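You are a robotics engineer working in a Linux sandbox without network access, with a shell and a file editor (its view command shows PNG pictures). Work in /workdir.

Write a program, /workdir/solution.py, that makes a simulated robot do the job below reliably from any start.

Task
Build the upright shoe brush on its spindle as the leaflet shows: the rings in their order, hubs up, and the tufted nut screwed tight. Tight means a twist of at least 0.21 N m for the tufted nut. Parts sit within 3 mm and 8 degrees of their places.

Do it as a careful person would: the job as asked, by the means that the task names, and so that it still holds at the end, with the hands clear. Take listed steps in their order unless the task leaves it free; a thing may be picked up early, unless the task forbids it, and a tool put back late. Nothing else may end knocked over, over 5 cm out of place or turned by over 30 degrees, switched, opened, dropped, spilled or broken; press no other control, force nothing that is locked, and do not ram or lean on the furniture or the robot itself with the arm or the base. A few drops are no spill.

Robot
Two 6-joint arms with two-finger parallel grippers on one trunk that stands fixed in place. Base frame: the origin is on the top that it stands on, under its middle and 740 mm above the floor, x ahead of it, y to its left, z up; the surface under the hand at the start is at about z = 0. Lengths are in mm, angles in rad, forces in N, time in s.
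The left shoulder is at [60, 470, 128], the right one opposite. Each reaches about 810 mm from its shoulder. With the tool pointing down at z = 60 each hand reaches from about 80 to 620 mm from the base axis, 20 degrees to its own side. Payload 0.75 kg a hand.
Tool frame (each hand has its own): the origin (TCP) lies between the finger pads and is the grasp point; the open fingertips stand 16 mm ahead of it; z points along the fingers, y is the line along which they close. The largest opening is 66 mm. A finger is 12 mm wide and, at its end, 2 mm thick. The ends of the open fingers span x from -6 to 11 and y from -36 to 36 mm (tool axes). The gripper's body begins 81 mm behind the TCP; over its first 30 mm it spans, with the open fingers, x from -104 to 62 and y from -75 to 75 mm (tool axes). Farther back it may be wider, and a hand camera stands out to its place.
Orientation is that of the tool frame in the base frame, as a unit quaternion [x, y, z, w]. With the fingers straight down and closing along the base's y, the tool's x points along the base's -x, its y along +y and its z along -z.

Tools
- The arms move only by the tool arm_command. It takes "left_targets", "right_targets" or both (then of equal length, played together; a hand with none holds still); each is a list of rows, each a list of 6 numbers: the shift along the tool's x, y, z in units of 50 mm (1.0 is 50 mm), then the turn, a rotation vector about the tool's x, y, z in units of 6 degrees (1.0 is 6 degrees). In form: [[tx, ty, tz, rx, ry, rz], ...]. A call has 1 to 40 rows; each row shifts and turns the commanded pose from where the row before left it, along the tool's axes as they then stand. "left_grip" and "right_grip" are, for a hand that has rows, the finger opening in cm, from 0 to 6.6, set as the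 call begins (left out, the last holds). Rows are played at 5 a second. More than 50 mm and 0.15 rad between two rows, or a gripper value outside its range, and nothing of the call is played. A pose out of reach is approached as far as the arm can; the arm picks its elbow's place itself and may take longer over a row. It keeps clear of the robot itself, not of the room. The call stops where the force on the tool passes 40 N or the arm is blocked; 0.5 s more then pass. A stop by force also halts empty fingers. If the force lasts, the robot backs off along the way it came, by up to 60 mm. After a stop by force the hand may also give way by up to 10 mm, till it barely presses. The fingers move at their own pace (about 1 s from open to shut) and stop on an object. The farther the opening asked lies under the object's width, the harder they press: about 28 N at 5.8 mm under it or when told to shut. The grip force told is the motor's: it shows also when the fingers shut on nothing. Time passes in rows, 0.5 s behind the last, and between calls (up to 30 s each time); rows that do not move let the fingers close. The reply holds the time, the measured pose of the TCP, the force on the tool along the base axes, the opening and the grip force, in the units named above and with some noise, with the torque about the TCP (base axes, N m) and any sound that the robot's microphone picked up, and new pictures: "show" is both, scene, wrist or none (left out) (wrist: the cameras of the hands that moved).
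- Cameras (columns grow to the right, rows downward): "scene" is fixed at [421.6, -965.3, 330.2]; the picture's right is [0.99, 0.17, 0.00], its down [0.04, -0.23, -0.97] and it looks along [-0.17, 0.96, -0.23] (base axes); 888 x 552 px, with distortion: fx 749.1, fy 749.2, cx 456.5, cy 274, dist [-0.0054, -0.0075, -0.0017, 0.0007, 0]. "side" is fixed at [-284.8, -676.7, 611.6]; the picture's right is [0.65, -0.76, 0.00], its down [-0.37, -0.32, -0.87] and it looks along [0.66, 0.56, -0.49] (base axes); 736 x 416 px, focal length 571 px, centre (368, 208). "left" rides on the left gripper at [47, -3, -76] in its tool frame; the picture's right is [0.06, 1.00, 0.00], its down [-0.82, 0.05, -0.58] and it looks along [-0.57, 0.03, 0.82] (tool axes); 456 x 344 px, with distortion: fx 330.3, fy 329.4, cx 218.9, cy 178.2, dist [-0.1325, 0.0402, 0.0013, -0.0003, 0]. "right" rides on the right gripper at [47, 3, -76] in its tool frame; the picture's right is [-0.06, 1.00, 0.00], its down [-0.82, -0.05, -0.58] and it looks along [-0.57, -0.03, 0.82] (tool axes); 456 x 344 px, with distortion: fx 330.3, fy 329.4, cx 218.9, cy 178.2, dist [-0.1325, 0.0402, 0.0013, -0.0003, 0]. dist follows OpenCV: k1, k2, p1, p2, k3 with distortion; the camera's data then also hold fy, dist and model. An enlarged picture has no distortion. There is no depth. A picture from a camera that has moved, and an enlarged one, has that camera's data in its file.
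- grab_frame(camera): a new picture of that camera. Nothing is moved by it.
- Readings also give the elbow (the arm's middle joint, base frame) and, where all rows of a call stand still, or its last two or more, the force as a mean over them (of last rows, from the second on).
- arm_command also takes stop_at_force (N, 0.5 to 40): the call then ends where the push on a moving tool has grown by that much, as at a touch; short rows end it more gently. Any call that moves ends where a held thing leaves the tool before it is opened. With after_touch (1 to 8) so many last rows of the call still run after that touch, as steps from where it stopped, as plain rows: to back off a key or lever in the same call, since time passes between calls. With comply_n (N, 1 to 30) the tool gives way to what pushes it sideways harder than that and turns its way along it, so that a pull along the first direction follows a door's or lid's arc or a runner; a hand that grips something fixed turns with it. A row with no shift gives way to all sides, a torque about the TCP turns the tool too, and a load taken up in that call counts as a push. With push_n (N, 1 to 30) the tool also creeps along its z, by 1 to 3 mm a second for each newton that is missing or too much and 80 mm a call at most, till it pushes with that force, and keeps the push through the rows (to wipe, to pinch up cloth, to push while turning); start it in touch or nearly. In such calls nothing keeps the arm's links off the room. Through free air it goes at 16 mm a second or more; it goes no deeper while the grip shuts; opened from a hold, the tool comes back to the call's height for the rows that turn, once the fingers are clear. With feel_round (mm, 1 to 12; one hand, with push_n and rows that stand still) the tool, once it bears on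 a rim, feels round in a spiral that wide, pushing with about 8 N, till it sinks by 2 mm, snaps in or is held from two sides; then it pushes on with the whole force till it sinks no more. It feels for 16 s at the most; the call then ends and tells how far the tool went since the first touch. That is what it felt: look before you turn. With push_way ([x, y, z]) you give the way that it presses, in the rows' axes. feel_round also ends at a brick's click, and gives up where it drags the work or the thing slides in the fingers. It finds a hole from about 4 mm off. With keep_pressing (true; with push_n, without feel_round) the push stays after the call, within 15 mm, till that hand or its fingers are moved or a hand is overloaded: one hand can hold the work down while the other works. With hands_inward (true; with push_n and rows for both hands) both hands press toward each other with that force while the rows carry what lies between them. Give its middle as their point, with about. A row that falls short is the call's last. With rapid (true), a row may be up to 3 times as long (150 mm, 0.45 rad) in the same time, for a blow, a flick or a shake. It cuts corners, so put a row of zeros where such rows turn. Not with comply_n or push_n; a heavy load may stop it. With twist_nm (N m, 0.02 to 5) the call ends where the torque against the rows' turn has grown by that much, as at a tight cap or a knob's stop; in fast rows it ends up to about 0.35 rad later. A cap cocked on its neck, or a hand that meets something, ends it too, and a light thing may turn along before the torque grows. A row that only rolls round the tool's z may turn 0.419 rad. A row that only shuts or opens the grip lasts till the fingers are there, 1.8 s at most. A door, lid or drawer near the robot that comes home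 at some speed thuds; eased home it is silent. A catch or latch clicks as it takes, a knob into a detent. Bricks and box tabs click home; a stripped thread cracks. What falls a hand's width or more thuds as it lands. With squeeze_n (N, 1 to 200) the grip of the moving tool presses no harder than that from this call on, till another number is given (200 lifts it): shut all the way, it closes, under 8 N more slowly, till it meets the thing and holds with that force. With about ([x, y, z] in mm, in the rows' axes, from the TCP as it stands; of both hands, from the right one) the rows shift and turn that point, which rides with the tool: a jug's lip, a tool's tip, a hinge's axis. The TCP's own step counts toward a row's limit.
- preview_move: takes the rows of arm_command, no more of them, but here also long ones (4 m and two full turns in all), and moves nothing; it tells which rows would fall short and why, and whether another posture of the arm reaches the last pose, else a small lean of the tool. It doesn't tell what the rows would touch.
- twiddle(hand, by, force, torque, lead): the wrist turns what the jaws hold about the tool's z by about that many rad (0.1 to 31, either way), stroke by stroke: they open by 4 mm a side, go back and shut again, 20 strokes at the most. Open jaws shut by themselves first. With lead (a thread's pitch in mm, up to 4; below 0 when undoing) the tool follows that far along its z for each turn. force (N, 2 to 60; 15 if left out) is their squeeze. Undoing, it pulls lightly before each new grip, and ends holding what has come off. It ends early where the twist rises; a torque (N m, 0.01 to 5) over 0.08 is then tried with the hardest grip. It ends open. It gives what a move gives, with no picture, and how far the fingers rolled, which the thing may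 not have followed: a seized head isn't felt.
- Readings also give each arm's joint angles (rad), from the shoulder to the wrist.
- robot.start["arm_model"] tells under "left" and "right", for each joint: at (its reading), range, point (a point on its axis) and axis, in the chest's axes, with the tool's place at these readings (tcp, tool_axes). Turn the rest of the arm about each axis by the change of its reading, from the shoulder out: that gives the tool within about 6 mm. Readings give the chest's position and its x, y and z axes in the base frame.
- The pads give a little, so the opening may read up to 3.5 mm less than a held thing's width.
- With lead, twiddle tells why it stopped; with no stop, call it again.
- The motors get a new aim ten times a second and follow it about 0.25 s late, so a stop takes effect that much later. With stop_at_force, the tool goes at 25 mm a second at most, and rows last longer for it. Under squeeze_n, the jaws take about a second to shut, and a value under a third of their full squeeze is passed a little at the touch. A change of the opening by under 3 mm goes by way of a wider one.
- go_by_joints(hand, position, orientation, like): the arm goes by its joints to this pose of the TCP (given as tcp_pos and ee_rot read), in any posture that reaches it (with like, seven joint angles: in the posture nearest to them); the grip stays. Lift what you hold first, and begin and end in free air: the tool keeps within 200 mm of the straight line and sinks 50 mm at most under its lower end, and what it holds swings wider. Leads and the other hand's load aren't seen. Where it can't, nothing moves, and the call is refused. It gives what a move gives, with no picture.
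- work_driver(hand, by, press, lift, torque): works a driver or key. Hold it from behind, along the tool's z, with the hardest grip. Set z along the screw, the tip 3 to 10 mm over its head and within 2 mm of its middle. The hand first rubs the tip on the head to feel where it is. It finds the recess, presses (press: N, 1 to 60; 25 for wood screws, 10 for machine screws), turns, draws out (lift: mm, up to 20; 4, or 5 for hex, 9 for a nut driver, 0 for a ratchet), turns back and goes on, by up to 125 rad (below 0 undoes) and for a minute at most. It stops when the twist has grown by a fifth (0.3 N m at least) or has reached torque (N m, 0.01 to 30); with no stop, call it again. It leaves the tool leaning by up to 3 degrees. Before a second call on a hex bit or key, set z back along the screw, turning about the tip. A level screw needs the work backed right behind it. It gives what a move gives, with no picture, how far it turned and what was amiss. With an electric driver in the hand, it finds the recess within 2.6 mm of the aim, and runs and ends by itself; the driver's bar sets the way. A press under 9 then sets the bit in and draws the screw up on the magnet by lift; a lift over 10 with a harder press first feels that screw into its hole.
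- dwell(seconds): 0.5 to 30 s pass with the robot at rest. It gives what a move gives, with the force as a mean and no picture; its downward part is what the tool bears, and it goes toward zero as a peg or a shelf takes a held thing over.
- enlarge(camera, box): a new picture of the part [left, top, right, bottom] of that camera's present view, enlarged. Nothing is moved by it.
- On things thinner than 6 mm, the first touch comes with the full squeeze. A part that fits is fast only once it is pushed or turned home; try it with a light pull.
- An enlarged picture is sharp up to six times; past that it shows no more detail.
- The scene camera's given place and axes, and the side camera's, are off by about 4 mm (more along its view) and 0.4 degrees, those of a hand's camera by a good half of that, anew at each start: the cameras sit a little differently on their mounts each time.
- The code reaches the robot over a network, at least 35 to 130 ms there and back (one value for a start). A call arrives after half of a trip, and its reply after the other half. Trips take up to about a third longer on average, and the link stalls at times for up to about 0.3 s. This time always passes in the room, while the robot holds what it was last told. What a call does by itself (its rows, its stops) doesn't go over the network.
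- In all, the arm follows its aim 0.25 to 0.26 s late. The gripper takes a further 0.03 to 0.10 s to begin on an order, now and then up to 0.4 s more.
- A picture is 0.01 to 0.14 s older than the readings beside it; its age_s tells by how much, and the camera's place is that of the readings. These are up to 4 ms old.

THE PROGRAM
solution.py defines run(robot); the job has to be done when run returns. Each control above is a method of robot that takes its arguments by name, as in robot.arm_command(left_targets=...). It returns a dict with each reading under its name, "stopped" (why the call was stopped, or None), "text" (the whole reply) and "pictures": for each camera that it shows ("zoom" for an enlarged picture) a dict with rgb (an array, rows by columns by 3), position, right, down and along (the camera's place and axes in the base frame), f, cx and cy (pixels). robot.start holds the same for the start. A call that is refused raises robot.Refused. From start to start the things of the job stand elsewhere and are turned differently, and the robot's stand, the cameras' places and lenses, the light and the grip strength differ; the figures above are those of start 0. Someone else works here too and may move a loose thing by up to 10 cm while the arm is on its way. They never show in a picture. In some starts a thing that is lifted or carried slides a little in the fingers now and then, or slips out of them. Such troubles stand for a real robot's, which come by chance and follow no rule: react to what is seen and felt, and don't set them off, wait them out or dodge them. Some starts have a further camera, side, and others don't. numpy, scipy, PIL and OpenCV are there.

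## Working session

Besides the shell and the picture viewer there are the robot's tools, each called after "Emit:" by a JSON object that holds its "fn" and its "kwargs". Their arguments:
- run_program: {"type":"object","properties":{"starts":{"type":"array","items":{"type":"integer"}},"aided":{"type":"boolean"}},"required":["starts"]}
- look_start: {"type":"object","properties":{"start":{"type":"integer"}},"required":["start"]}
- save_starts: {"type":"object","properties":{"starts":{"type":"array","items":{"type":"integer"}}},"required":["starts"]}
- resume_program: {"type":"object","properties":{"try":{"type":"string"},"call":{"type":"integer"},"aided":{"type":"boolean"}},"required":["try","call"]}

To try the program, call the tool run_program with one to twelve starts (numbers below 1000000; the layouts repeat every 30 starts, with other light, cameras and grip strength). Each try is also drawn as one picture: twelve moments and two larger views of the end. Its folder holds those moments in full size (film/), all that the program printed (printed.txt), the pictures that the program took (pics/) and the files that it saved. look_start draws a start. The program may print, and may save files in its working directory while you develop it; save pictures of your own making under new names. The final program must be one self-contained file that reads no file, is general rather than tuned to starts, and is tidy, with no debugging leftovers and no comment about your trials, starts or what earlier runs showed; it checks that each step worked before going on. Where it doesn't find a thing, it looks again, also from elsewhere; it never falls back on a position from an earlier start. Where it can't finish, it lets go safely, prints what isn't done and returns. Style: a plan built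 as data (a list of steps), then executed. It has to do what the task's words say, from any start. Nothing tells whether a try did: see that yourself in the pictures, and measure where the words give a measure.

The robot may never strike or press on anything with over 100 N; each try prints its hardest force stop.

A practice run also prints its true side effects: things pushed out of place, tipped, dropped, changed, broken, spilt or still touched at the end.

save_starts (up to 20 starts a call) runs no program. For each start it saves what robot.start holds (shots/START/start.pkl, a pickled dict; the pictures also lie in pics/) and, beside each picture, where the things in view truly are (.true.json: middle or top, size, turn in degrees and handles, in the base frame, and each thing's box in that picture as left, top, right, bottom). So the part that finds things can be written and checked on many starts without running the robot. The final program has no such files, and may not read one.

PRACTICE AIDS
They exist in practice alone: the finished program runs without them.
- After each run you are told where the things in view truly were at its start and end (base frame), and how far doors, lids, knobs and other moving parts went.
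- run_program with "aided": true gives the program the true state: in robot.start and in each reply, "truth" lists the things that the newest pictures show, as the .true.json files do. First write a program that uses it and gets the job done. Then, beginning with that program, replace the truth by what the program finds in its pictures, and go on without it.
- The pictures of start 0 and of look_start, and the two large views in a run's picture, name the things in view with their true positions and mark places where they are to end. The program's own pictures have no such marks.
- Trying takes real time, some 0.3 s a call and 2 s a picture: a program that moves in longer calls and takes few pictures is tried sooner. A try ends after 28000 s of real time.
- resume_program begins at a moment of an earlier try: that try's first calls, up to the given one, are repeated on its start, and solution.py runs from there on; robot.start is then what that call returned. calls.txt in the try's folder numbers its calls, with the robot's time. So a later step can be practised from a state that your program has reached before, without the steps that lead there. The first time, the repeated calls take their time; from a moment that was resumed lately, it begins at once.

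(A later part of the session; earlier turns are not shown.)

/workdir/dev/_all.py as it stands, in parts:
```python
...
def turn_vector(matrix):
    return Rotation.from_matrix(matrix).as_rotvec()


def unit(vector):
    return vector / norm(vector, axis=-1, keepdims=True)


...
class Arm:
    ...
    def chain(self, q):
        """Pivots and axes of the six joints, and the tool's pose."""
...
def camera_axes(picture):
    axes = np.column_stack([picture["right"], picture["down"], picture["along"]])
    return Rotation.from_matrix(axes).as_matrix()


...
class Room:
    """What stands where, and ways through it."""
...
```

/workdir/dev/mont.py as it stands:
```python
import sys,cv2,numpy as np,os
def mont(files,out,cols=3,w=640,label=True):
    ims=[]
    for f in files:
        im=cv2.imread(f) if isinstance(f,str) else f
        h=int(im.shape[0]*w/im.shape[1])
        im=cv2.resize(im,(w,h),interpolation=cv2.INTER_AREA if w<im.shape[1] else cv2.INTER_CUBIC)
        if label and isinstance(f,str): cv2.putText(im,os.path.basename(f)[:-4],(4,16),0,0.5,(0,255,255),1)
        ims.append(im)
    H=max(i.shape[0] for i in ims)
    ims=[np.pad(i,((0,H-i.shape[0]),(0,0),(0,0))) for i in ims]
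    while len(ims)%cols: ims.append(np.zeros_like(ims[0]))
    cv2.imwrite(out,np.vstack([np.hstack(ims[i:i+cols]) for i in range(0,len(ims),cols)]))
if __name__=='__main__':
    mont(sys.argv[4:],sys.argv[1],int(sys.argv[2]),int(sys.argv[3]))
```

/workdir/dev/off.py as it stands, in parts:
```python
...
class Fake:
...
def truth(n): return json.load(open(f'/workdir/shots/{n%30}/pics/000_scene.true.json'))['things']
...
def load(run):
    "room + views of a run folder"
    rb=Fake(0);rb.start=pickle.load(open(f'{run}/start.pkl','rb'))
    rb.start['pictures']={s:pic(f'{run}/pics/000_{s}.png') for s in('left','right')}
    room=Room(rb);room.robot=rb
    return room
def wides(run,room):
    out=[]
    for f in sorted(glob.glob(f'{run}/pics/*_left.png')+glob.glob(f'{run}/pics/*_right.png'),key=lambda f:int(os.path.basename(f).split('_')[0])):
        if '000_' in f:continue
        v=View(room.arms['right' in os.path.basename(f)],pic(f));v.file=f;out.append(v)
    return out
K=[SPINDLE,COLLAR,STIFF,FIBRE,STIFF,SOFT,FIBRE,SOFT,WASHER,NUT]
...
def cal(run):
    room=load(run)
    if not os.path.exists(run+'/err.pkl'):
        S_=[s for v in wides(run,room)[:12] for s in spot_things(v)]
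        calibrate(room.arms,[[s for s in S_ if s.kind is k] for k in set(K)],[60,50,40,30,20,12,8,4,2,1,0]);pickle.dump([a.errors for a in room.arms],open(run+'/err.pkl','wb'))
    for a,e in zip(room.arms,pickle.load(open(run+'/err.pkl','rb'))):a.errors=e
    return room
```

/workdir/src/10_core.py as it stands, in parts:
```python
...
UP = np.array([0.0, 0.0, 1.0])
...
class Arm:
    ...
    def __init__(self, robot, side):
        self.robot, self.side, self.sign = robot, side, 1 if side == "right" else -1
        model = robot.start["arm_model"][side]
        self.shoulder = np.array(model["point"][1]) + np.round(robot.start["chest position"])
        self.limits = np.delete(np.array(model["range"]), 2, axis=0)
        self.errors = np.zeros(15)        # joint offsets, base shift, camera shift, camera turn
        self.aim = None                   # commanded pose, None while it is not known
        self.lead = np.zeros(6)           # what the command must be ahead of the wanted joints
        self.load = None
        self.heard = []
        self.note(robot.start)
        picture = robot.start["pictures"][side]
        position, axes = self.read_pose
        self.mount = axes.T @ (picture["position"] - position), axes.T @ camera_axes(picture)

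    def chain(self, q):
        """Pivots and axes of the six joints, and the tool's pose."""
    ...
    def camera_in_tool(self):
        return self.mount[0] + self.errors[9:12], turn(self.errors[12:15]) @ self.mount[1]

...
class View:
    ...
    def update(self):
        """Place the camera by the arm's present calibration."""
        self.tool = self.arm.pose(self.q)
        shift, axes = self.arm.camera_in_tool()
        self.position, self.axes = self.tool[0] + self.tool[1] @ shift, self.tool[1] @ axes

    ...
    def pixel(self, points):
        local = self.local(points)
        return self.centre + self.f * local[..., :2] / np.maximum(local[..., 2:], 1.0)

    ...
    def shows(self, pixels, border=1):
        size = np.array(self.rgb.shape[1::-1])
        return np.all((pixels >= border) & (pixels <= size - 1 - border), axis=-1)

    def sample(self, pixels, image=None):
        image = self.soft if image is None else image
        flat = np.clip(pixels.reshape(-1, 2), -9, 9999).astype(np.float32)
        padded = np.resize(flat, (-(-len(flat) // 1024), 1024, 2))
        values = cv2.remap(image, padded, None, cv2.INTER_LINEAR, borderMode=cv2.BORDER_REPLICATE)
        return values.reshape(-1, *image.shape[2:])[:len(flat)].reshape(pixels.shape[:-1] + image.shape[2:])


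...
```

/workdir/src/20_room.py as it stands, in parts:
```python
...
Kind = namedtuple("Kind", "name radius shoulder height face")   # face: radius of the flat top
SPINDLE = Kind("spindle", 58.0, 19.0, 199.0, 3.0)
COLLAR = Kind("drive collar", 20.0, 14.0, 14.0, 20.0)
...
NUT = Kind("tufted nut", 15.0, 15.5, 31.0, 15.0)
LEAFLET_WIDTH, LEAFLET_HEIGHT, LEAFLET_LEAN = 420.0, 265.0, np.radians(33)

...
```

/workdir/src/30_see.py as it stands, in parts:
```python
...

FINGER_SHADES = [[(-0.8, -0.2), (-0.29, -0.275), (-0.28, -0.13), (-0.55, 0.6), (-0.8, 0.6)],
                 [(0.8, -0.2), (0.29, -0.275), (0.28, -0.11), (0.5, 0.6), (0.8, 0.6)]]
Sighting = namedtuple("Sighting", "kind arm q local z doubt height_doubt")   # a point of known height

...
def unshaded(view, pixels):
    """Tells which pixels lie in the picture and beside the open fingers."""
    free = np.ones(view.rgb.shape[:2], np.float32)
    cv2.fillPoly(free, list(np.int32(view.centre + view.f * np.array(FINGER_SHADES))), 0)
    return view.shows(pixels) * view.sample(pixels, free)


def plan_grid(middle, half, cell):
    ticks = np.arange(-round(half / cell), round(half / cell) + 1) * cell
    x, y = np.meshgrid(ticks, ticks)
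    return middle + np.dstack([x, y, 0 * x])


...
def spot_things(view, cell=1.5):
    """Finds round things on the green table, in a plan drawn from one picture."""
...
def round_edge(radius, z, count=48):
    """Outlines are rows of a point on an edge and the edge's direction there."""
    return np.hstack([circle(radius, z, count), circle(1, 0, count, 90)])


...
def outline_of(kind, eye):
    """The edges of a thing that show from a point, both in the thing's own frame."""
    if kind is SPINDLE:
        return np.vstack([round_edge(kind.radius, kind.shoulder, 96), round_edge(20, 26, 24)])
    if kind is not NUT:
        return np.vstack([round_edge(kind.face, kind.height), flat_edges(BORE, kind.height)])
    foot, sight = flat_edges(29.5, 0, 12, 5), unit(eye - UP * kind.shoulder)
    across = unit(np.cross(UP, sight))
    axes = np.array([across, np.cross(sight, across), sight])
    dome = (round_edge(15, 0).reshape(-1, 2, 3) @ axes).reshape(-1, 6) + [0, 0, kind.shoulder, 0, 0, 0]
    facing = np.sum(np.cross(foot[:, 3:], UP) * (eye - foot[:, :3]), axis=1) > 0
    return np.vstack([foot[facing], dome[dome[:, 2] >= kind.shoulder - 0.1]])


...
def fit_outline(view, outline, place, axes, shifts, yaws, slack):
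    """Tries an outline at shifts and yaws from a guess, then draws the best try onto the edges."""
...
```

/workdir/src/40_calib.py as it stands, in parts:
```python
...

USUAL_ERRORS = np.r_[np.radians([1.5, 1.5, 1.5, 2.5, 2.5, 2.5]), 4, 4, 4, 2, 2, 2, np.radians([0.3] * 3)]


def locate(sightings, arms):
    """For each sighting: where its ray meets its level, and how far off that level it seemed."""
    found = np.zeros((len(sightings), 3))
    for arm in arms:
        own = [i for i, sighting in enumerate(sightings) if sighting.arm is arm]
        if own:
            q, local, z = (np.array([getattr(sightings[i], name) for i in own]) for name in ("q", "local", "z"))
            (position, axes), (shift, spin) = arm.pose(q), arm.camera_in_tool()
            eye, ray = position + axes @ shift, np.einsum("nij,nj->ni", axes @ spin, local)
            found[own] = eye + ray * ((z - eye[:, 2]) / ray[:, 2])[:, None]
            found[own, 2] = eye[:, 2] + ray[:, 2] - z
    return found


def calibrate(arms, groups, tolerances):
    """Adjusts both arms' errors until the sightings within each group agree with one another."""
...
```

Emit:
{"fn": "run_program", "kwargs": {"starts": [7,3], "aided": true}}

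```text
start 7: the program ran to its end; ended at 41 s after 36 calls; force stops 0; side effects: none; picture: runs/022_start7/film.png
truly, at the start (base frame, mm): brush spindle middle [499.0, 84.0, 100.0], turned -42.0 degrees; drive collar middle [228.0, 22.0, 7.0], turned -63.0 degrees; stiff brush ring middle [318.0, -113.0, 12.0], turned -30.0 degrees; fibre brush ring middle [132.0, 246.0, 12.0], turned -51.0 degrees; stiff brush ring middle [517.0, 263.0, 12.0], turned 94.0 degrees; soft brush ring middle [410.0, -71.0, 12.0], turned -106.0 degrees; fibre brush ring middle [302.0, -323.0, 12.0], turned -112.0 degrees; soft brush ring middle [344.0, 78.0, 12.0], turned 109.0 degrees; clamp washer middle [373.0, 311.0, 6.0], turned 132.0 degrees; tufted nut middle [365.0, 223.0, 16.0], turned 80.0 degrees; leaflet middle [585.0, -279.0, 133.0], turned -98.0 degrees
truly, at the end (base frame, mm): brush spindle middle [499.0, 84.0, 100.0], turned -42.0 degrees; drive collar middle [228.0, 22.0, 7.0], turned -63.0 degrees; stiff brush ring middle [318.0, -113.0, 12.0], turned -30.0 degrees; fibre brush ring middle [132.0, 246.0, 12.0], turned -51.0 degrees; stiff brush ring middle [517.0, 263.0, 12.0], turned 94.0 degrees; soft brush ring middle [410.0, -71.0, 12.0], turned -106.0 degrees; fibre brush ring middle [302.0, -323.0, 12.0], turned -112.0 degrees; soft brush ring middle [344.0, 78.0, 12.0], turned 109.0 degrees; clamp washer middle [373.0, 311.0, 6.0], turned 132.0 degrees; tufted nut middle [365.0, 223.0, 16.0], turned 80.0 degrees; leaflet middle [585.0, -279.0, 133.0], turned -98.0 degrees

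start 3: the program ran to its end; ended at 39 s after 36 calls; force stops 0; side effects: none; picture: runs/022_start3/film.png
truly, at the start (base frame, mm): brush spindle middle [233.0, -27.0, 100.0], turned -85.0 degrees; drive collar middle [215.0, -207.0, 7.0], turned -3.0 degrees; stiff brush ring middle [140.0, -160.0, 12.0], turned -90.0 degrees; fibre brush ring middle [230.0, 152.0, 12.0], turned 178.0 degrees; stiff brush ring middle [329.0, 253.0, 12.0], turned -100.0 degrees; soft brush ring middle [24.0, -187.0, 12.0], turned 69.0 degrees; fibre brush ring middle [77.0, 74.0, 12.0], turned -99.0 degrees; soft brush ring middle [98.0, -70.0, 12.0], turned -88.0 degrees; clamp washer middle [380.0, 145.0, 6.0], turned 90.0 degrees; tufted nut middle [22.0, 212.0, 16.0], turned 102.0 degrees; leaflet middle [437.0, -258.0, 133.0], turned -98.0 degrees
truly, at the end (base frame, mm): brush spindle middle [233.0, -27.0, 100.0], turned -85.0 degrees; drive collar middle [215.0, -207.0, 7.0], turned -3.0 degrees; stiff brush ring middle [140.0, -160.0, 12.0], turned -90.0 degrees; fibre brush ring middle [230.0, 152.0, 12.0], turned 178.0 degrees; stiff brush ring middle [329.0, 253.0, 12.0], turned -100.0 degrees; soft brush ring middle [24.0, -187.0, 12.0], turned 69.0 degrees; fibre brush ring middle [77.0, 74.0, 12.0], turned -99.0 degrees; soft brush ring middle [98.0, -70.0, 12.0], turned -88.0 degrees; clamp washer middle [380.0, 145.0, 6.0], turned 90.0 degrees; tufted nut middle [22.0, 212.0, 16.0], turned 102.0 degrees; leaflet middle [437.0, -258.0, 133.0], turned -98.0 degrees
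```

```bash
cd /workdir; cat runs/022_start*/out.txt
```

```text
settle True 9.4 [ 0.6 -0.6  0.4] [-0.6  2.5 -4.1  1.2  0.7  2.2]
settle True 11.1 [0.1 0.2 0. ] [-0.5 -3.3  5.1 -0.8 -6.7 -4.1]
settle True 12.7 [ 0.5 -0.2 -0.1] [ 1.4  2.2 -1.7 -4.6  1.   7.4]
settle True 14.4 [ 0.4 -0.2  0.1] [-1.7  2.  -3.3  3.3  1.7 -7.6]
settle True 16.1 [-0.6  0.3  0.3] [ 0.  -2.6  2.   1.3 -0.3  1. ]
down True 17.0 [-0.5 -0.1  0.8] [ 0.6 -3.4  2.   0.8 -2.6  1.7]
down True 17.8 [-0.8 -0.3  1.8] [ 1.6 -3.8 -0.9  0.8  0.8  1.6]
down True 18.7 [-1.2  0.3  2.6] [ 1.2 -8.1  2.   1.  -0.7  1.1]
down True 19.6 [-1.3  0.3  5. ] [  2.2 -13.6   2.3  -1.4  -2.3   4.3]
down True 20.4 [-1.6  0.7  8.1] [  2.1 -20.4   1.   -0.8   0.1   4.3]
down True 21.3 [-1.7  0.9  8.2] [  1.9 -22.1   2.7  -0.7   0.2   4.1]
settle True 27.4 [ 0.  -1.3  1.4] [ 1.4  0.3 -5.   3.1 -0.1  1.8]
settle True 29.0 [ 0.2  0.3 -0.1] [-1.1 -1.5  1.6 -0.4 -2.1 -2.9]
settle True 30.7 [-0.4  0.1 -0.3] [ 0.8 -1.3  2.1 -0.  -0.8 -1. ]
settle True 32.4 [0.3 0.2 0. ] [-1.7  1.6 -1.3  0.4  1.7 -1.7]
settle True 34.0 [-0.1  0.  -0. ] [ 0.3 -0.2  0.2 -0.   0.   0.2]
down True 34.9 [ 0.3 -0.3  0.4] [ 0.1  1.5 -2.6 -0.   1.1  0.1]
down True 35.8 [ 0.1 -0.2  0.4] [ 0.3  0.7 -2.  -0.   1.2 -1.4]
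down True 36.6 [ 0.2 -0.6  1.2] [ 1.9 -0.8 -3.3 -0.8  0.2  0.1]
down True 37.5 [-0.1 -0.3  1.5] [ 0.6 -4.1 -1.5  0.7 -0.7 -1.2]
down True 38.4 [-0.6  0.2  2.4] [ 1.1 -9.7  0.3 -0.1 -0.7 -0.7]
down True 39.2 [-0.3 -0.3  3.9] [  2.4 -11.8  -3.   -0.9   0.7   0.8]
settle True 9.7 [ 0.  -0.8  0.5] [ 3.6 -1.   1.4 -5.8 -4.2 10.3]
settle True 11.4 [0.9 0.  0.3] [ -3.1   5.9  -9.8   4.5   8.9 -12.8]
settle True 13.2 [-0.4  0.3  0.4] [-0.  -3.6  3.5  0.3 -3.2 -2.6]
settle True 14.9 [ 0.1 -0.4 -0. ] [-1.4  0.8 -1.4  4.3 -0.5  1.2]
settle True 16.6 [0.1 0.3 0.5] [ 0.3 -0.8 -0.2 -2.1  0.4  3.7]
down True 17.6 [-0.7 -0.   0.2] [ 1.3 -1.9  1.5 -0.2  0.2 -1.8]
down True 18.5 [-0.6 -0.5  1.4] [ 0.9 -3.3 -0.2  2.2 -1.4 -5. ]
down True 19.4 [-1.1  0.2  2.5] [ 1.3 -7.3  1.4  0.8 -0.2 -4.9]
down True 20.4 [-1.5  0.3  5.4] [  1.9 -14.7   2.2   0.3  -2.2  -3. ]
down True 21.3 [-1.7  0.6  7.3] [  1.7 -20.4   3.7   0.2  -3.4  -1.5]
down True 22.2 [-1.1  0.3  7.7] [  1.2 -19.4   1.2   0.2  -1.9  -0.4]
settle True 28.4 [-0.2 -1.2  1.9] [ 3.5 -1.1 -5.4  0.7  0.3 -0.9]
settle True 30.2 [-0.1  0.3 -0.5] [ 2.8 -1.8  3.3 -4.4 -2.5  6.7]
settle True 31.9 [0.8 0.3 0.4] [-7.6  0.7 -1.9  5.9  0.   0.4]
settle True 33.7 [-0.4  0.2 -0.3] [ 3.5 -1.   1.9 -3.9 -0.  -1.5]
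settle True 35.5 [-0.2 -0.8 -0.2] [ 1.3  0.9 -0.1  2.  -1.2  4.3]
down True 36.4 [-0.4 -0.8  0.7] [-1.2  0.1 -2.5  5.9  1.1  2. ]
down True 37.3 [-0.8 -0.9  0.2] [ 1.3  0.8 -1.3  4.3  1.7  4.2]
down True 38.2 [-0.7 -1.   1.1] [ 2.  -1.4 -2.5  3.5  1.1  4.7]
down True 39.1 [-1.  -0.6  2. ] [ 0.1 -3.7 -3.5  5.5  4.   4.2]
down True 40.0 [-1.2 -0.3  3. ] [ 0.4 -8.3 -3.   4.7  4.2  4.3]
down True 40.9 [-1.4 -0.4  4.2] [  0.7 -14.   -2.1   5.4   2.7   4.2]
```

```bash
cd /workdir/dev; python - <<'E'
from off import *
D=[]
for n in range(40):
    rb=Fake(n);room=Room(rb)
    for arm in room.arms:
        qj=np.delete(rb.start[arm.side+'_joint angles'],2);m=rb.start['arm_model'][arm.side];qa=np.delete(m['at'],2)
        pj,Rj=arm.chain(qj)[2:];pa,Ra=arm.chain(qa)[2:]
        pc=rb.start['pictures'][arm.side];Rc=camera_axes(pc)
        D.append((arm.sign,qj-qa,pj-arm.read_pose[0],pa-arm.read_pose[0],turn_vector(Rj.T@arm.read_pose[1]),turn_vector(Ra.T@arm.read_pose[1]),turn_vector(Rj.T@Rc),turn_vector(Ra.T@Rc),turn_vector(arm.read_pose[1].T@Rc),Rj.T@(pc['position']-arm.read_pose[0]),Rc.T@(pc['position']-arm.read_pose[0])))
print(m['at'],rb.start['right_joint angles'],m['tcp'],m['tool_axes'])
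np.set_printoptions(precision=4)
for s in(-1,1):
  for i,name in enumerate('qj-qa pj-p pa-p Rj_R Ra_R Rj_Rc Ra_Rc R_Rc mount mount_cam'.split()):
    x=np.array([d[i+1] for d in D if d[0]==s]);print(s,name,x.mean(0),x.std(0))
E
```

```text
[0.91735, 0.32742, 0.0, 1.14668, -0.00052, 1.68913, 0.90984] [0.918, 0.328, 0.0, 1.147, 0.0, 1.689, 0.909] [332.0, -115.0, 94.2] [[-0.9999, -0.0065, 0.012], [-0.0068, 0.9998, -0.0174], [-0.0119, -0.0175, -0.9998]]
-1 qj-qa [ 0.0001  0.      0.0001 -0.      0.     -0.0001] [0.0005 0.0006 0.0006 0.0006 0.0006 0.0006]
-1 pj-p [ 0.1902 -0.3373 -0.1549] [0.2153 0.2009 0.3198]
-1 pa-p [ 0.2196 -0.3403 -0.1209] [0.1352 0.1134 0.1537]
-1 Rj_R [-0.0003 -0.0008 -0.0007] [0.0013 0.001  0.001 ]
-1 Ra_R [-0.0004 -0.0007 -0.0006] [0.0007 0.0006 0.0007]
-1 Rj_Rc [-0.4908 -0.4624  1.4581] [0.0016 0.0017 0.0011]
-1 Ra_Rc [-0.4908 -0.4623  1.4583] [0.0013 0.0011 0.0009]
-1 R_Rc [-0.4899 -0.4622  1.4589] [0.0012 0.0014 0.0011]
-1 mount [ 47.1493  -2.8171 -75.8388] [0.1848 0.1509 0.1673]
-1 mount_cam [  0.0278   5.0624 -89.2013] [0.1444 0.2145 0.163 ]
1 qj-qa [ 0.0001  0.      0.0001  0.0002 -0.0001 -0.0001] [0.0006 0.0005 0.0005 0.0006 0.0006 0.0006]
1 pj-p [ 0.1075  0.293  -0.1798] [0.3177 0.2724 0.2491]
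1 pa-p [ 0.1519  0.2442 -0.138 ] [0.1097 0.1306 0.1224]
1 Rj_R [ 0.0004 -0.001   0.0007] [0.0011 0.0008 0.0013]
1 Ra_R [ 0.0003 -0.0009  0.0005] [0.0007 0.0007 0.0009]
1 Rj_Rc [-0.4695 -0.4993  1.5749] [0.0017 0.0011 0.0011]
1 Ra_Rc [-0.4695 -0.4991  1.5747] [0.0014 0.0011 0.001 ]
1 R_Rc [-0.4691 -0.4981  1.5745] [0.0016 0.0014 0.0011]
1 mount [ 47.0903   2.857  -75.9464] [0.334  0.3113 0.1708]
1 mount_cam [ -0.0214   5.1781 -89.2562] [0.3413 0.3184 0.2144]
```

```bash
cd /workdir
cd dev; python - <<'E'
from off import *
ims=[]
for run in sorted(glob.glob('../runs/019_*'))[:3]:
    room=load(run);W=wides(run,room)
    for a in(0,6):
        m=np.median([v.rgb for v in W[a:a+6]],axis=0).astype(np.uint8);m=np.uint8(255*(m/255)**.6)
        ims.append(cv2.resize(m[70:230,:,::-1],None,fx=2,fy=2,interpolation=cv2.INTER_CUBIC))
mont(ims,'../view/a.png',2,912)
E
```

```text
(no output)
```

View /workdir/view/a.png

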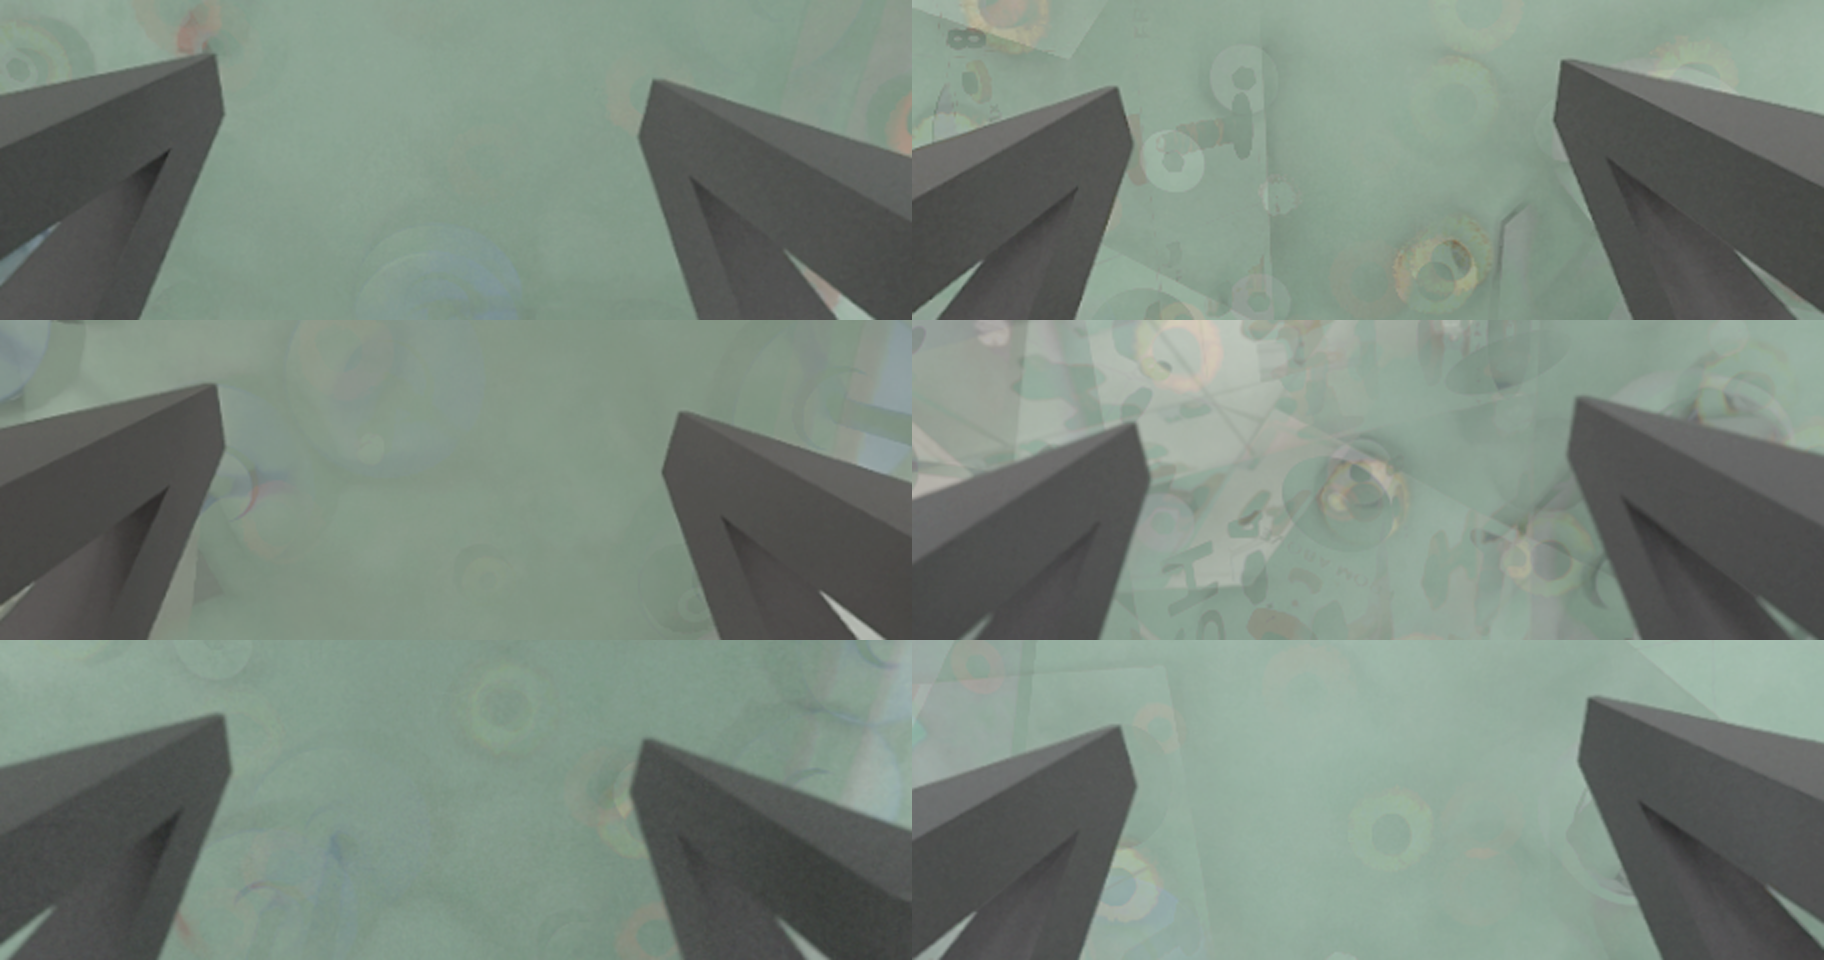

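```bash
cd /workdir/dev; python - <<'E'
from off import *
rows=[]
def fitline(m,a,b):
    for reach in(14,5,3):
        t=unit(b-a);n=t[::-1]*[1,-1];P=a+(b-a)*np.linspace(.2,.8,20)[:,None];k=np.arange(-reach,reach+.1,.25)
        pr=cv2.remap(m,np.float32(P[:,None]+n*k[:,None]),None,cv2.INTER_CUBIC);g=np.abs(np.gradient(pr,axis=1));Q=P+n*k[g.argmax(1)][:,None]
        l=cv2.fitLine(np.float32(Q),cv2.DIST_L1,0,.01,.01).ravel();a=l[2:]+l[:2]*((a-l[2:])@l[:2]);b=l[2:]+l[:2]*((b-l[2:])@l[:2])
    return a,b
def X(l,m):
    h=np.cross(np.cross([*l[0],1],[*l[1],1]),np.cross([*m[0],1],[*m[1],1]));return h[:2]/h[2]
G={'left':[[(40,111),(108,97),(112,128),(85,192)],[(395,130),(329,109),(320,139),(342,205)]],'right':[[(35,135),(104,114),(113,144),(88,208)],[(397,116),(331,99),(326,131),(353,195)]]}
for run in sorted(glob.glob('../runs/019_*')+glob.glob('../runs/020_start[26]')+glob.glob('../runs/020_start1[02]')):
    room=load(run);W=wides(run,room)
    for a in(0,6):
        v=W[a];arm=v.arm;m=cv2.GaussianBlur(np.float32(np.median([w.rgb[...,1] for w in W[a:a+6]],axis=0)),(0,0),.8)
        for s,g in zip((-1,1),np.array(G[arm.side],float)):
            for it in range(2):
                L=[fitline(m,g[i],g[i+1]) for i in range(3)];A,B=X(L[0],L[1]),X(L[1],L[2]);g=np.array([A+unit(L[0][0]-A)*70,A,B,B+unit(L[2][1]-B)*70])
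            P=[]
            for p in g:
                r=arm.mount[1]@np.r_[(p-v.centre)/v.f,1];P.append(arm.mount[0]+r*(s*33-arm.mount[0][1])/r[1])
            rows.append((arm.sign,s,*np.array(P)[:,[0,2]].ravel()))
R=np.array(rows)
for a in(-1,1):
    for s in(-1,1):r=R[(R[:,0]==a)&(R[:,1]==s),2:];print(a,s,np.median(r,axis=0),r.std(0))
r=(R[::2,2:]+R[1::2,2:])/2;print(r.mean(0),np.median(r,axis=0),r.std(0))
E
```

```text
-1 -1 [ 21.76 -22.25  10.77  14.61   0.16  15.69  -4.32 -11.03] [1.56 2.67 2.66 6.53 2.92 5.31 4.29 6.25]
-1 1 [ 19.67 -17.99   8.42  18.45  -1.58  19.32  -6.75  -8.83] [1.82 1.88 2.87 4.58 3.03 4.82 2.91 3.37]
1 -1 [ 20.81 -20.38   9.92  13.83   0.01  13.68  -4.72 -12.25] [1.25 1.52 2.04 3.68 2.47 3.77 2.39 2.39]
1 1 [ 20.42 -20.34   7.64  19.26  -2.99  18.77  -7.72  -8.83] [1.03 2.1  2.22 5.96 2.75 6.04 2.73 3.77]
[ 20.56 -20.63   8.93  15.98  -1.49  16.68  -6.25 -10.12] [ 20.55 -20.42   8.79  16.27  -1.75  16.86  -6.16 -10.35] [1.21 1.37 1.81 3.33 1.87 3.06 2.11 3.02]
```

```bash
cd /workdir && python - <<'E'
s=open('src/30_see.py').read()
a=s.index('FINGER_SHADES');b=s.index('Sighting =')
s=s[:a]+'FINGER_CORNERS = np.array([[14.6, 33, -2], [8.8, 33, 16.1], [-1.6, 33, 16.4], [-5.3, 33, -5]])   # when open\n'+s[b:]
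s=s.replace('''    cv2.fillPoly(free, list(np.int32(view.centre + view.f * np.array(FINGER_SHADES))), 0)
    return view.shows(pixels) * view.sample(pixels, free)''','''    for side in (-1, 1):
        a, b, c, d = view.pixel(view.tool[0] + (FINGER_CORNERS * [1, side, 1]) @ view.tool[1].T)
        cv2.fillPoly(free, [np.int32([b + unit(a - b) * 500, b, c, c + unit(d - c) * 500])], 0)
    return view.shows(pixels) * view.sample(pixels, cv2.erode(free, np.ones((7, 7))))''')
open('src/30_see.py','w').write(s)
s=open('src/10_core.py').read()
s=s.replace("        return self.mount[0] + self.errors[9:12],","        return self.eye + self.errors[9:12],")
s=s.replace("axes.T @ camera_axes(picture)\n","axes.T @ camera_axes(picture)\n        self.eye = self.mount[0]\n")
open('src/10_core.py','w').write(s)
s=open('src/40_calib.py').read()
s=s.replace("np.radians([1.5, 1.5, 1.5, 2.5, 2.5, 2.5]), 4, 4, 4, 2, 2, 2,","np.radians([0.8, 0.6, 0.7, 2.8, 2, 2.8]), 4, 3, 3, 0.6, 0.6, 0.6,")
s=s.replace('''def locate(''','''def find_eye(arm, views):
    """Places an arm's camera on its hand by where the open fingertips show."""
    finger = np.vstack([np.hstack([np.linspace(a, b, 12)[2:-2], np.tile(unit(b - a), (8, 1))])
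                        for a, b in zip(FINGER_CORNERS, FINGER_CORNERS[1:])])
    outline = np.vstack([finger, finger * [1, -1, 1, 1, -1, 1]])
    shifts = np.array([plan_grid(UP * z, 6, 0.6) for z in range(-12, 13, 2)])
    fits = [(view, fit_outline(view, outline, *view.tool, shifts @ view.axes.T, [0], SHIFTED)) for view in views]
    arm.eye = np.median([(view.position - fit.place) @ fit.axes for view, fit in fits], axis=0)
    return [((view.position - fit.place) @ fit.axes,fit.support) for view, fit in fits]


def locate(''')
open('src/40_calib.py','w').write(s)
s=open('src/30_see.py').read()
s=s.replace("LOOSE =","SHIFTED = (5, 5, 5, 1e-5, 1e-5, 1e-5)\nLOOSE =")
s=s.replace('''        return np.vstack([round_edge(kind.radius, kind.shoulder, 96), round_edge(20, 26, 24)])''','''        foot = round_edge(kind.radius, 0, 72)
        facing = np.sum(foot[:, :3] * (eye - foot[:, :3]), axis=1) > 0
        return np.vstack([foot[facing], round_edge(57.7, kind.shoulder, 72)[~facing], round_edge(22.6, SEAT, 36)])''')
open('src/30_see.py','w').write(s)
s=open('src/20_room.py').read()
s=s.replace('"spindle", 58.0, 19.0,','"spindle", 58.0, 14.0,').replace("LEAFLET_WIDTH, LEAF","SEAT = 26.0                               # top of the spindle's boss\nLEAFLET_WIDTH, LEAF",1)
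open('src/20_room.py','w').write(s)
E
cd dev; cat > t_cal.py <<'E'
from off import *
import time
res={k:[] for k in K};ims=[]
for run in sorted(glob.glob('../runs/019_*')+glob.glob('../runs/020_*')):
    n=int(run.split('start')[1]);T=truth(n);room=load(run)
    C=np.array([t['centre'][:2] for t in T[:10]]);W=wides(run,room);ey=[]
    for a in room.arms:
        r=find_eye(a,[v for v in W if v.arm is a]);ey+=[(a.eye-a.mount[0]).round(1),np.std([x[0] for x in r],axis=0).max().round(2),min(x[1] for x in r).round(1)]
    for v in W:v.update()
    S_=[s for v in W for s in spot_things(v)]
    calibrate(room.arms,[[s for s in S_ if s.kind is k] for k in set(K)],[60,50,40,30,20,12,8,4,2,1,0])
    pickle.dump([(a.errors,a.eye) for a in room.arms],open(run+'/err.pkl','wb'))
    P=locate(S_,room.arms)[:,:2];d=norm(P[:,None]-C,axis=-1);i=d.argmin(1);e=P-C[i];ok=(d.min(1)<20)&np.array([K[j] is s.kind for j,s in zip(i,S_)])
    print(n,'sd',e[ok].std(0),np.bincount(i[ok],minlength=10),*ey)
    for j in np.where(~ok)[0]:print('   false',S_[j].kind.name,P[j],d[j].min().round())
    for j in np.where(ok)[0]:res[S_[j].kind].append(norm(e[j]-np.median(e[ok&(i==i[j])],axis=0)))
for k in res:print(k.name,np.percentile(res[k],[50,80,95,100]))
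E
python t_cal.py; sed -i "s/    for a,e in zip(room.arms,pickle.load(open(run+'\/err.pkl','rb'))):a.errors=e/    for a,e in zip(room.arms,pickle.load(open(run+'\/err.pkl','rb'))):a.errors,a.eye=e/" off.py
```

```text
0 sd [2.59 2.34] [3 3 4 3 2 4 5 6 4 4] [-0.2  1.  -2.4] 0.01 0.8 [-0.3  1.4 -0.3] 0.08 0.8
1 sd [0.96 1.63] [5 3 3 2 2 1 5 4 2 5] [-0.7 -1.2  3.9] 0.04 0.6 [ 1.7 -1.   0.3] 0.05 0.8
11 sd [1.26 2.13] [4 3 3 3 1 3 5 5 4 4] [ 3.9  0.7 -4.6] 0.09 0.8 [-1.9 -0.1  4.3] 0.05 0.9
13 sd [1.   0.76] [3 4 4 2 2 4 3 2 2 6] [ 4.3 -1.7  0.5] 0.14 0.7 [ 0.2  0.6 -2. ] 0.06 0.8
19 sd [1.32 1.47] [4 4 3 4 6 3 4 1 3 3] [ 1.2 -0.3 -4.3] 0.03 0.9 [ 0.1  2.9 -1. ] 0.08 0.8
   false drive collar [92.15  8.28] 6.0
21 sd [1.93 1.34] [5 3 3 4 1 2 4 4 4 3] [-0.5  2.7  2.6] 0.05 0.7 [ 0.7  3.1 -2.4] 0.05 0.9
25 sd [0.88 0.94] [3 4 4 2 6 4 4 4 2 4] [-2.9 -0.7  1.1] 0.03 0.9 [ 0.6  1.7 -0.5] 0.08 0.8
27 sd [0.81 1.35] [3 3 4 4 2 3 6 3 4 4] [-0.9 -1.4  4.5] 0.1 0.7 [ 1.4 -0.5  1.1] 0.05 0.9
3 sd [1.15 1.48] [4 3 3 4 4 3 2 3 4 2] [ 1.   1.7 -1.1] 0.1 0.7 [-0.5  2.   0.4] 0.06 0.7
5 sd [1.61 2.79] [4 3 3 2 3 4 4 3 4 3] [-1.5  1.2  5.8] 0.13 0.6 [-1.1 -0.3 -2.2] 0.05 0.8
7 sd [1.39 0.97] [2 3 3 2 3 3 3 3 4 4] [-0.1  2.5  0.6] 0.07 0.7 [ 0.1 -0.1  0.5] 0.03 0.8
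8 sd [1.73 1.23] [2 4 4 4 4 2 4 3 5 3] [ 2.6  1.2 -1.3] 0.16 0.7 [-0.4  2.9 -4.8] 0.05 0.9
10 sd [0.65 0.68] [3 4 2 4 4 6 4 5 5 5] [-4.1  2.3  3.9] 0.03 0.8 [ 0.1  1.3 -0.7] 0.03 0.9
12 sd [0.82 0.91] [5 3 4 4 2 5 5 3 2 3] [ 1.2 -1.2  1.4] 0.03 0.8 [-0.8 -1.7 -0.9] 0.04 0.8
19 sd [0.97 1.08] [4 4 3 4 6 3 4 1 3 3] [ 1.2 -0.3 -4.3] 0.25 0.4 [ 0.1  2.9 -1. ] 0.07 0.8
   false drive collar [91.79  7.77] 5.0
2 sd [2.04 1.22] [4 4 3 3 7 3 4 2 3 4] [-1.7  0.9  0.6] 0.45 0.5 [ 2.  -0.2 -1. ] 0.03 0.9
27 sd [0.62 0.9 ] [3 3 4 4 2 3 6 3 4 4] [-0.9 -1.4  4.5] 0.06 0.7 [ 1.4 -0.5  1.1] 0.05 0.9
3 sd [1.32 1.4 ] [4 3 3 4 4 3 2 3 4 2] [ 1.   1.7 -1.1] 0.08 0.7 [-0.5  2.   0.4] 0.03 0.7
6 sd [0.72 0.94] [4 5 3 4 3 0 3 3 6 3] [-4.2 -0.2  1.8] 0.06 0.8 [-2.5  1.7  4.3] 0.13 0.8
7 sd [1.3  0.69] [2 2 3 2 3 2 3 3 4 4] [-0.1  2.5  0.6] 0.07 0.7 [ 0.1 -0.1  0.5] 0.03 0.9
spindle [1.19 2.16 4.81 5.52]
drive collar [0.14 0.27 0.45 1.64]
stiff ring [0.24 0.41 0.76 1.3 ]
fibre ring [0.29 0.53 0.84 7.61]
soft ring [0.26 0.57 1.11 6.42]
clamp washer [0.18 0.33 0.57 1.03]
tufted nut [0.58 1.35 4.7  6.87]
```

```bash
cd /workdir && ls && wc -l src/*.py dev/*.py && cat dev/build.sh
```

```text
dev
pics
runs
shots
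solution.py
src
start0
view
     7 src/00_head.py
   347 src/10_core.py
   111 src/20_room.py
   200 src/30_see.py
    69 src/40_calib.py
   734 dev/_all.py
    97 dev/base.py
    42 dev/fit1.py
    37 dev/fit2.py
    15 dev/mont.py
    53 dev/off.py
    44 dev/plan_survey.py
    17 dev/t_cal.py
    18 dev/t_cal2.py
    33 dev/t_geo.py
    24 dev/t_geo2.py
    16 dev/t_log.py
    15 dev/t_mos.py
    16 dev/t_spot.py
    57 dev/x_close.py
    19 dev/x_noise.py
    24 dev/x_survey.py
  1995 total
#!/bin/sh
# dev/build.sh [extra files]: concatenates src/*.py (+ extras) into solution.py
cd /workdir && cat src/*.py "$@" > solution.py && python -c "import ast;ast.parse(open('solution.py').read())" && wc -l solution.py
```

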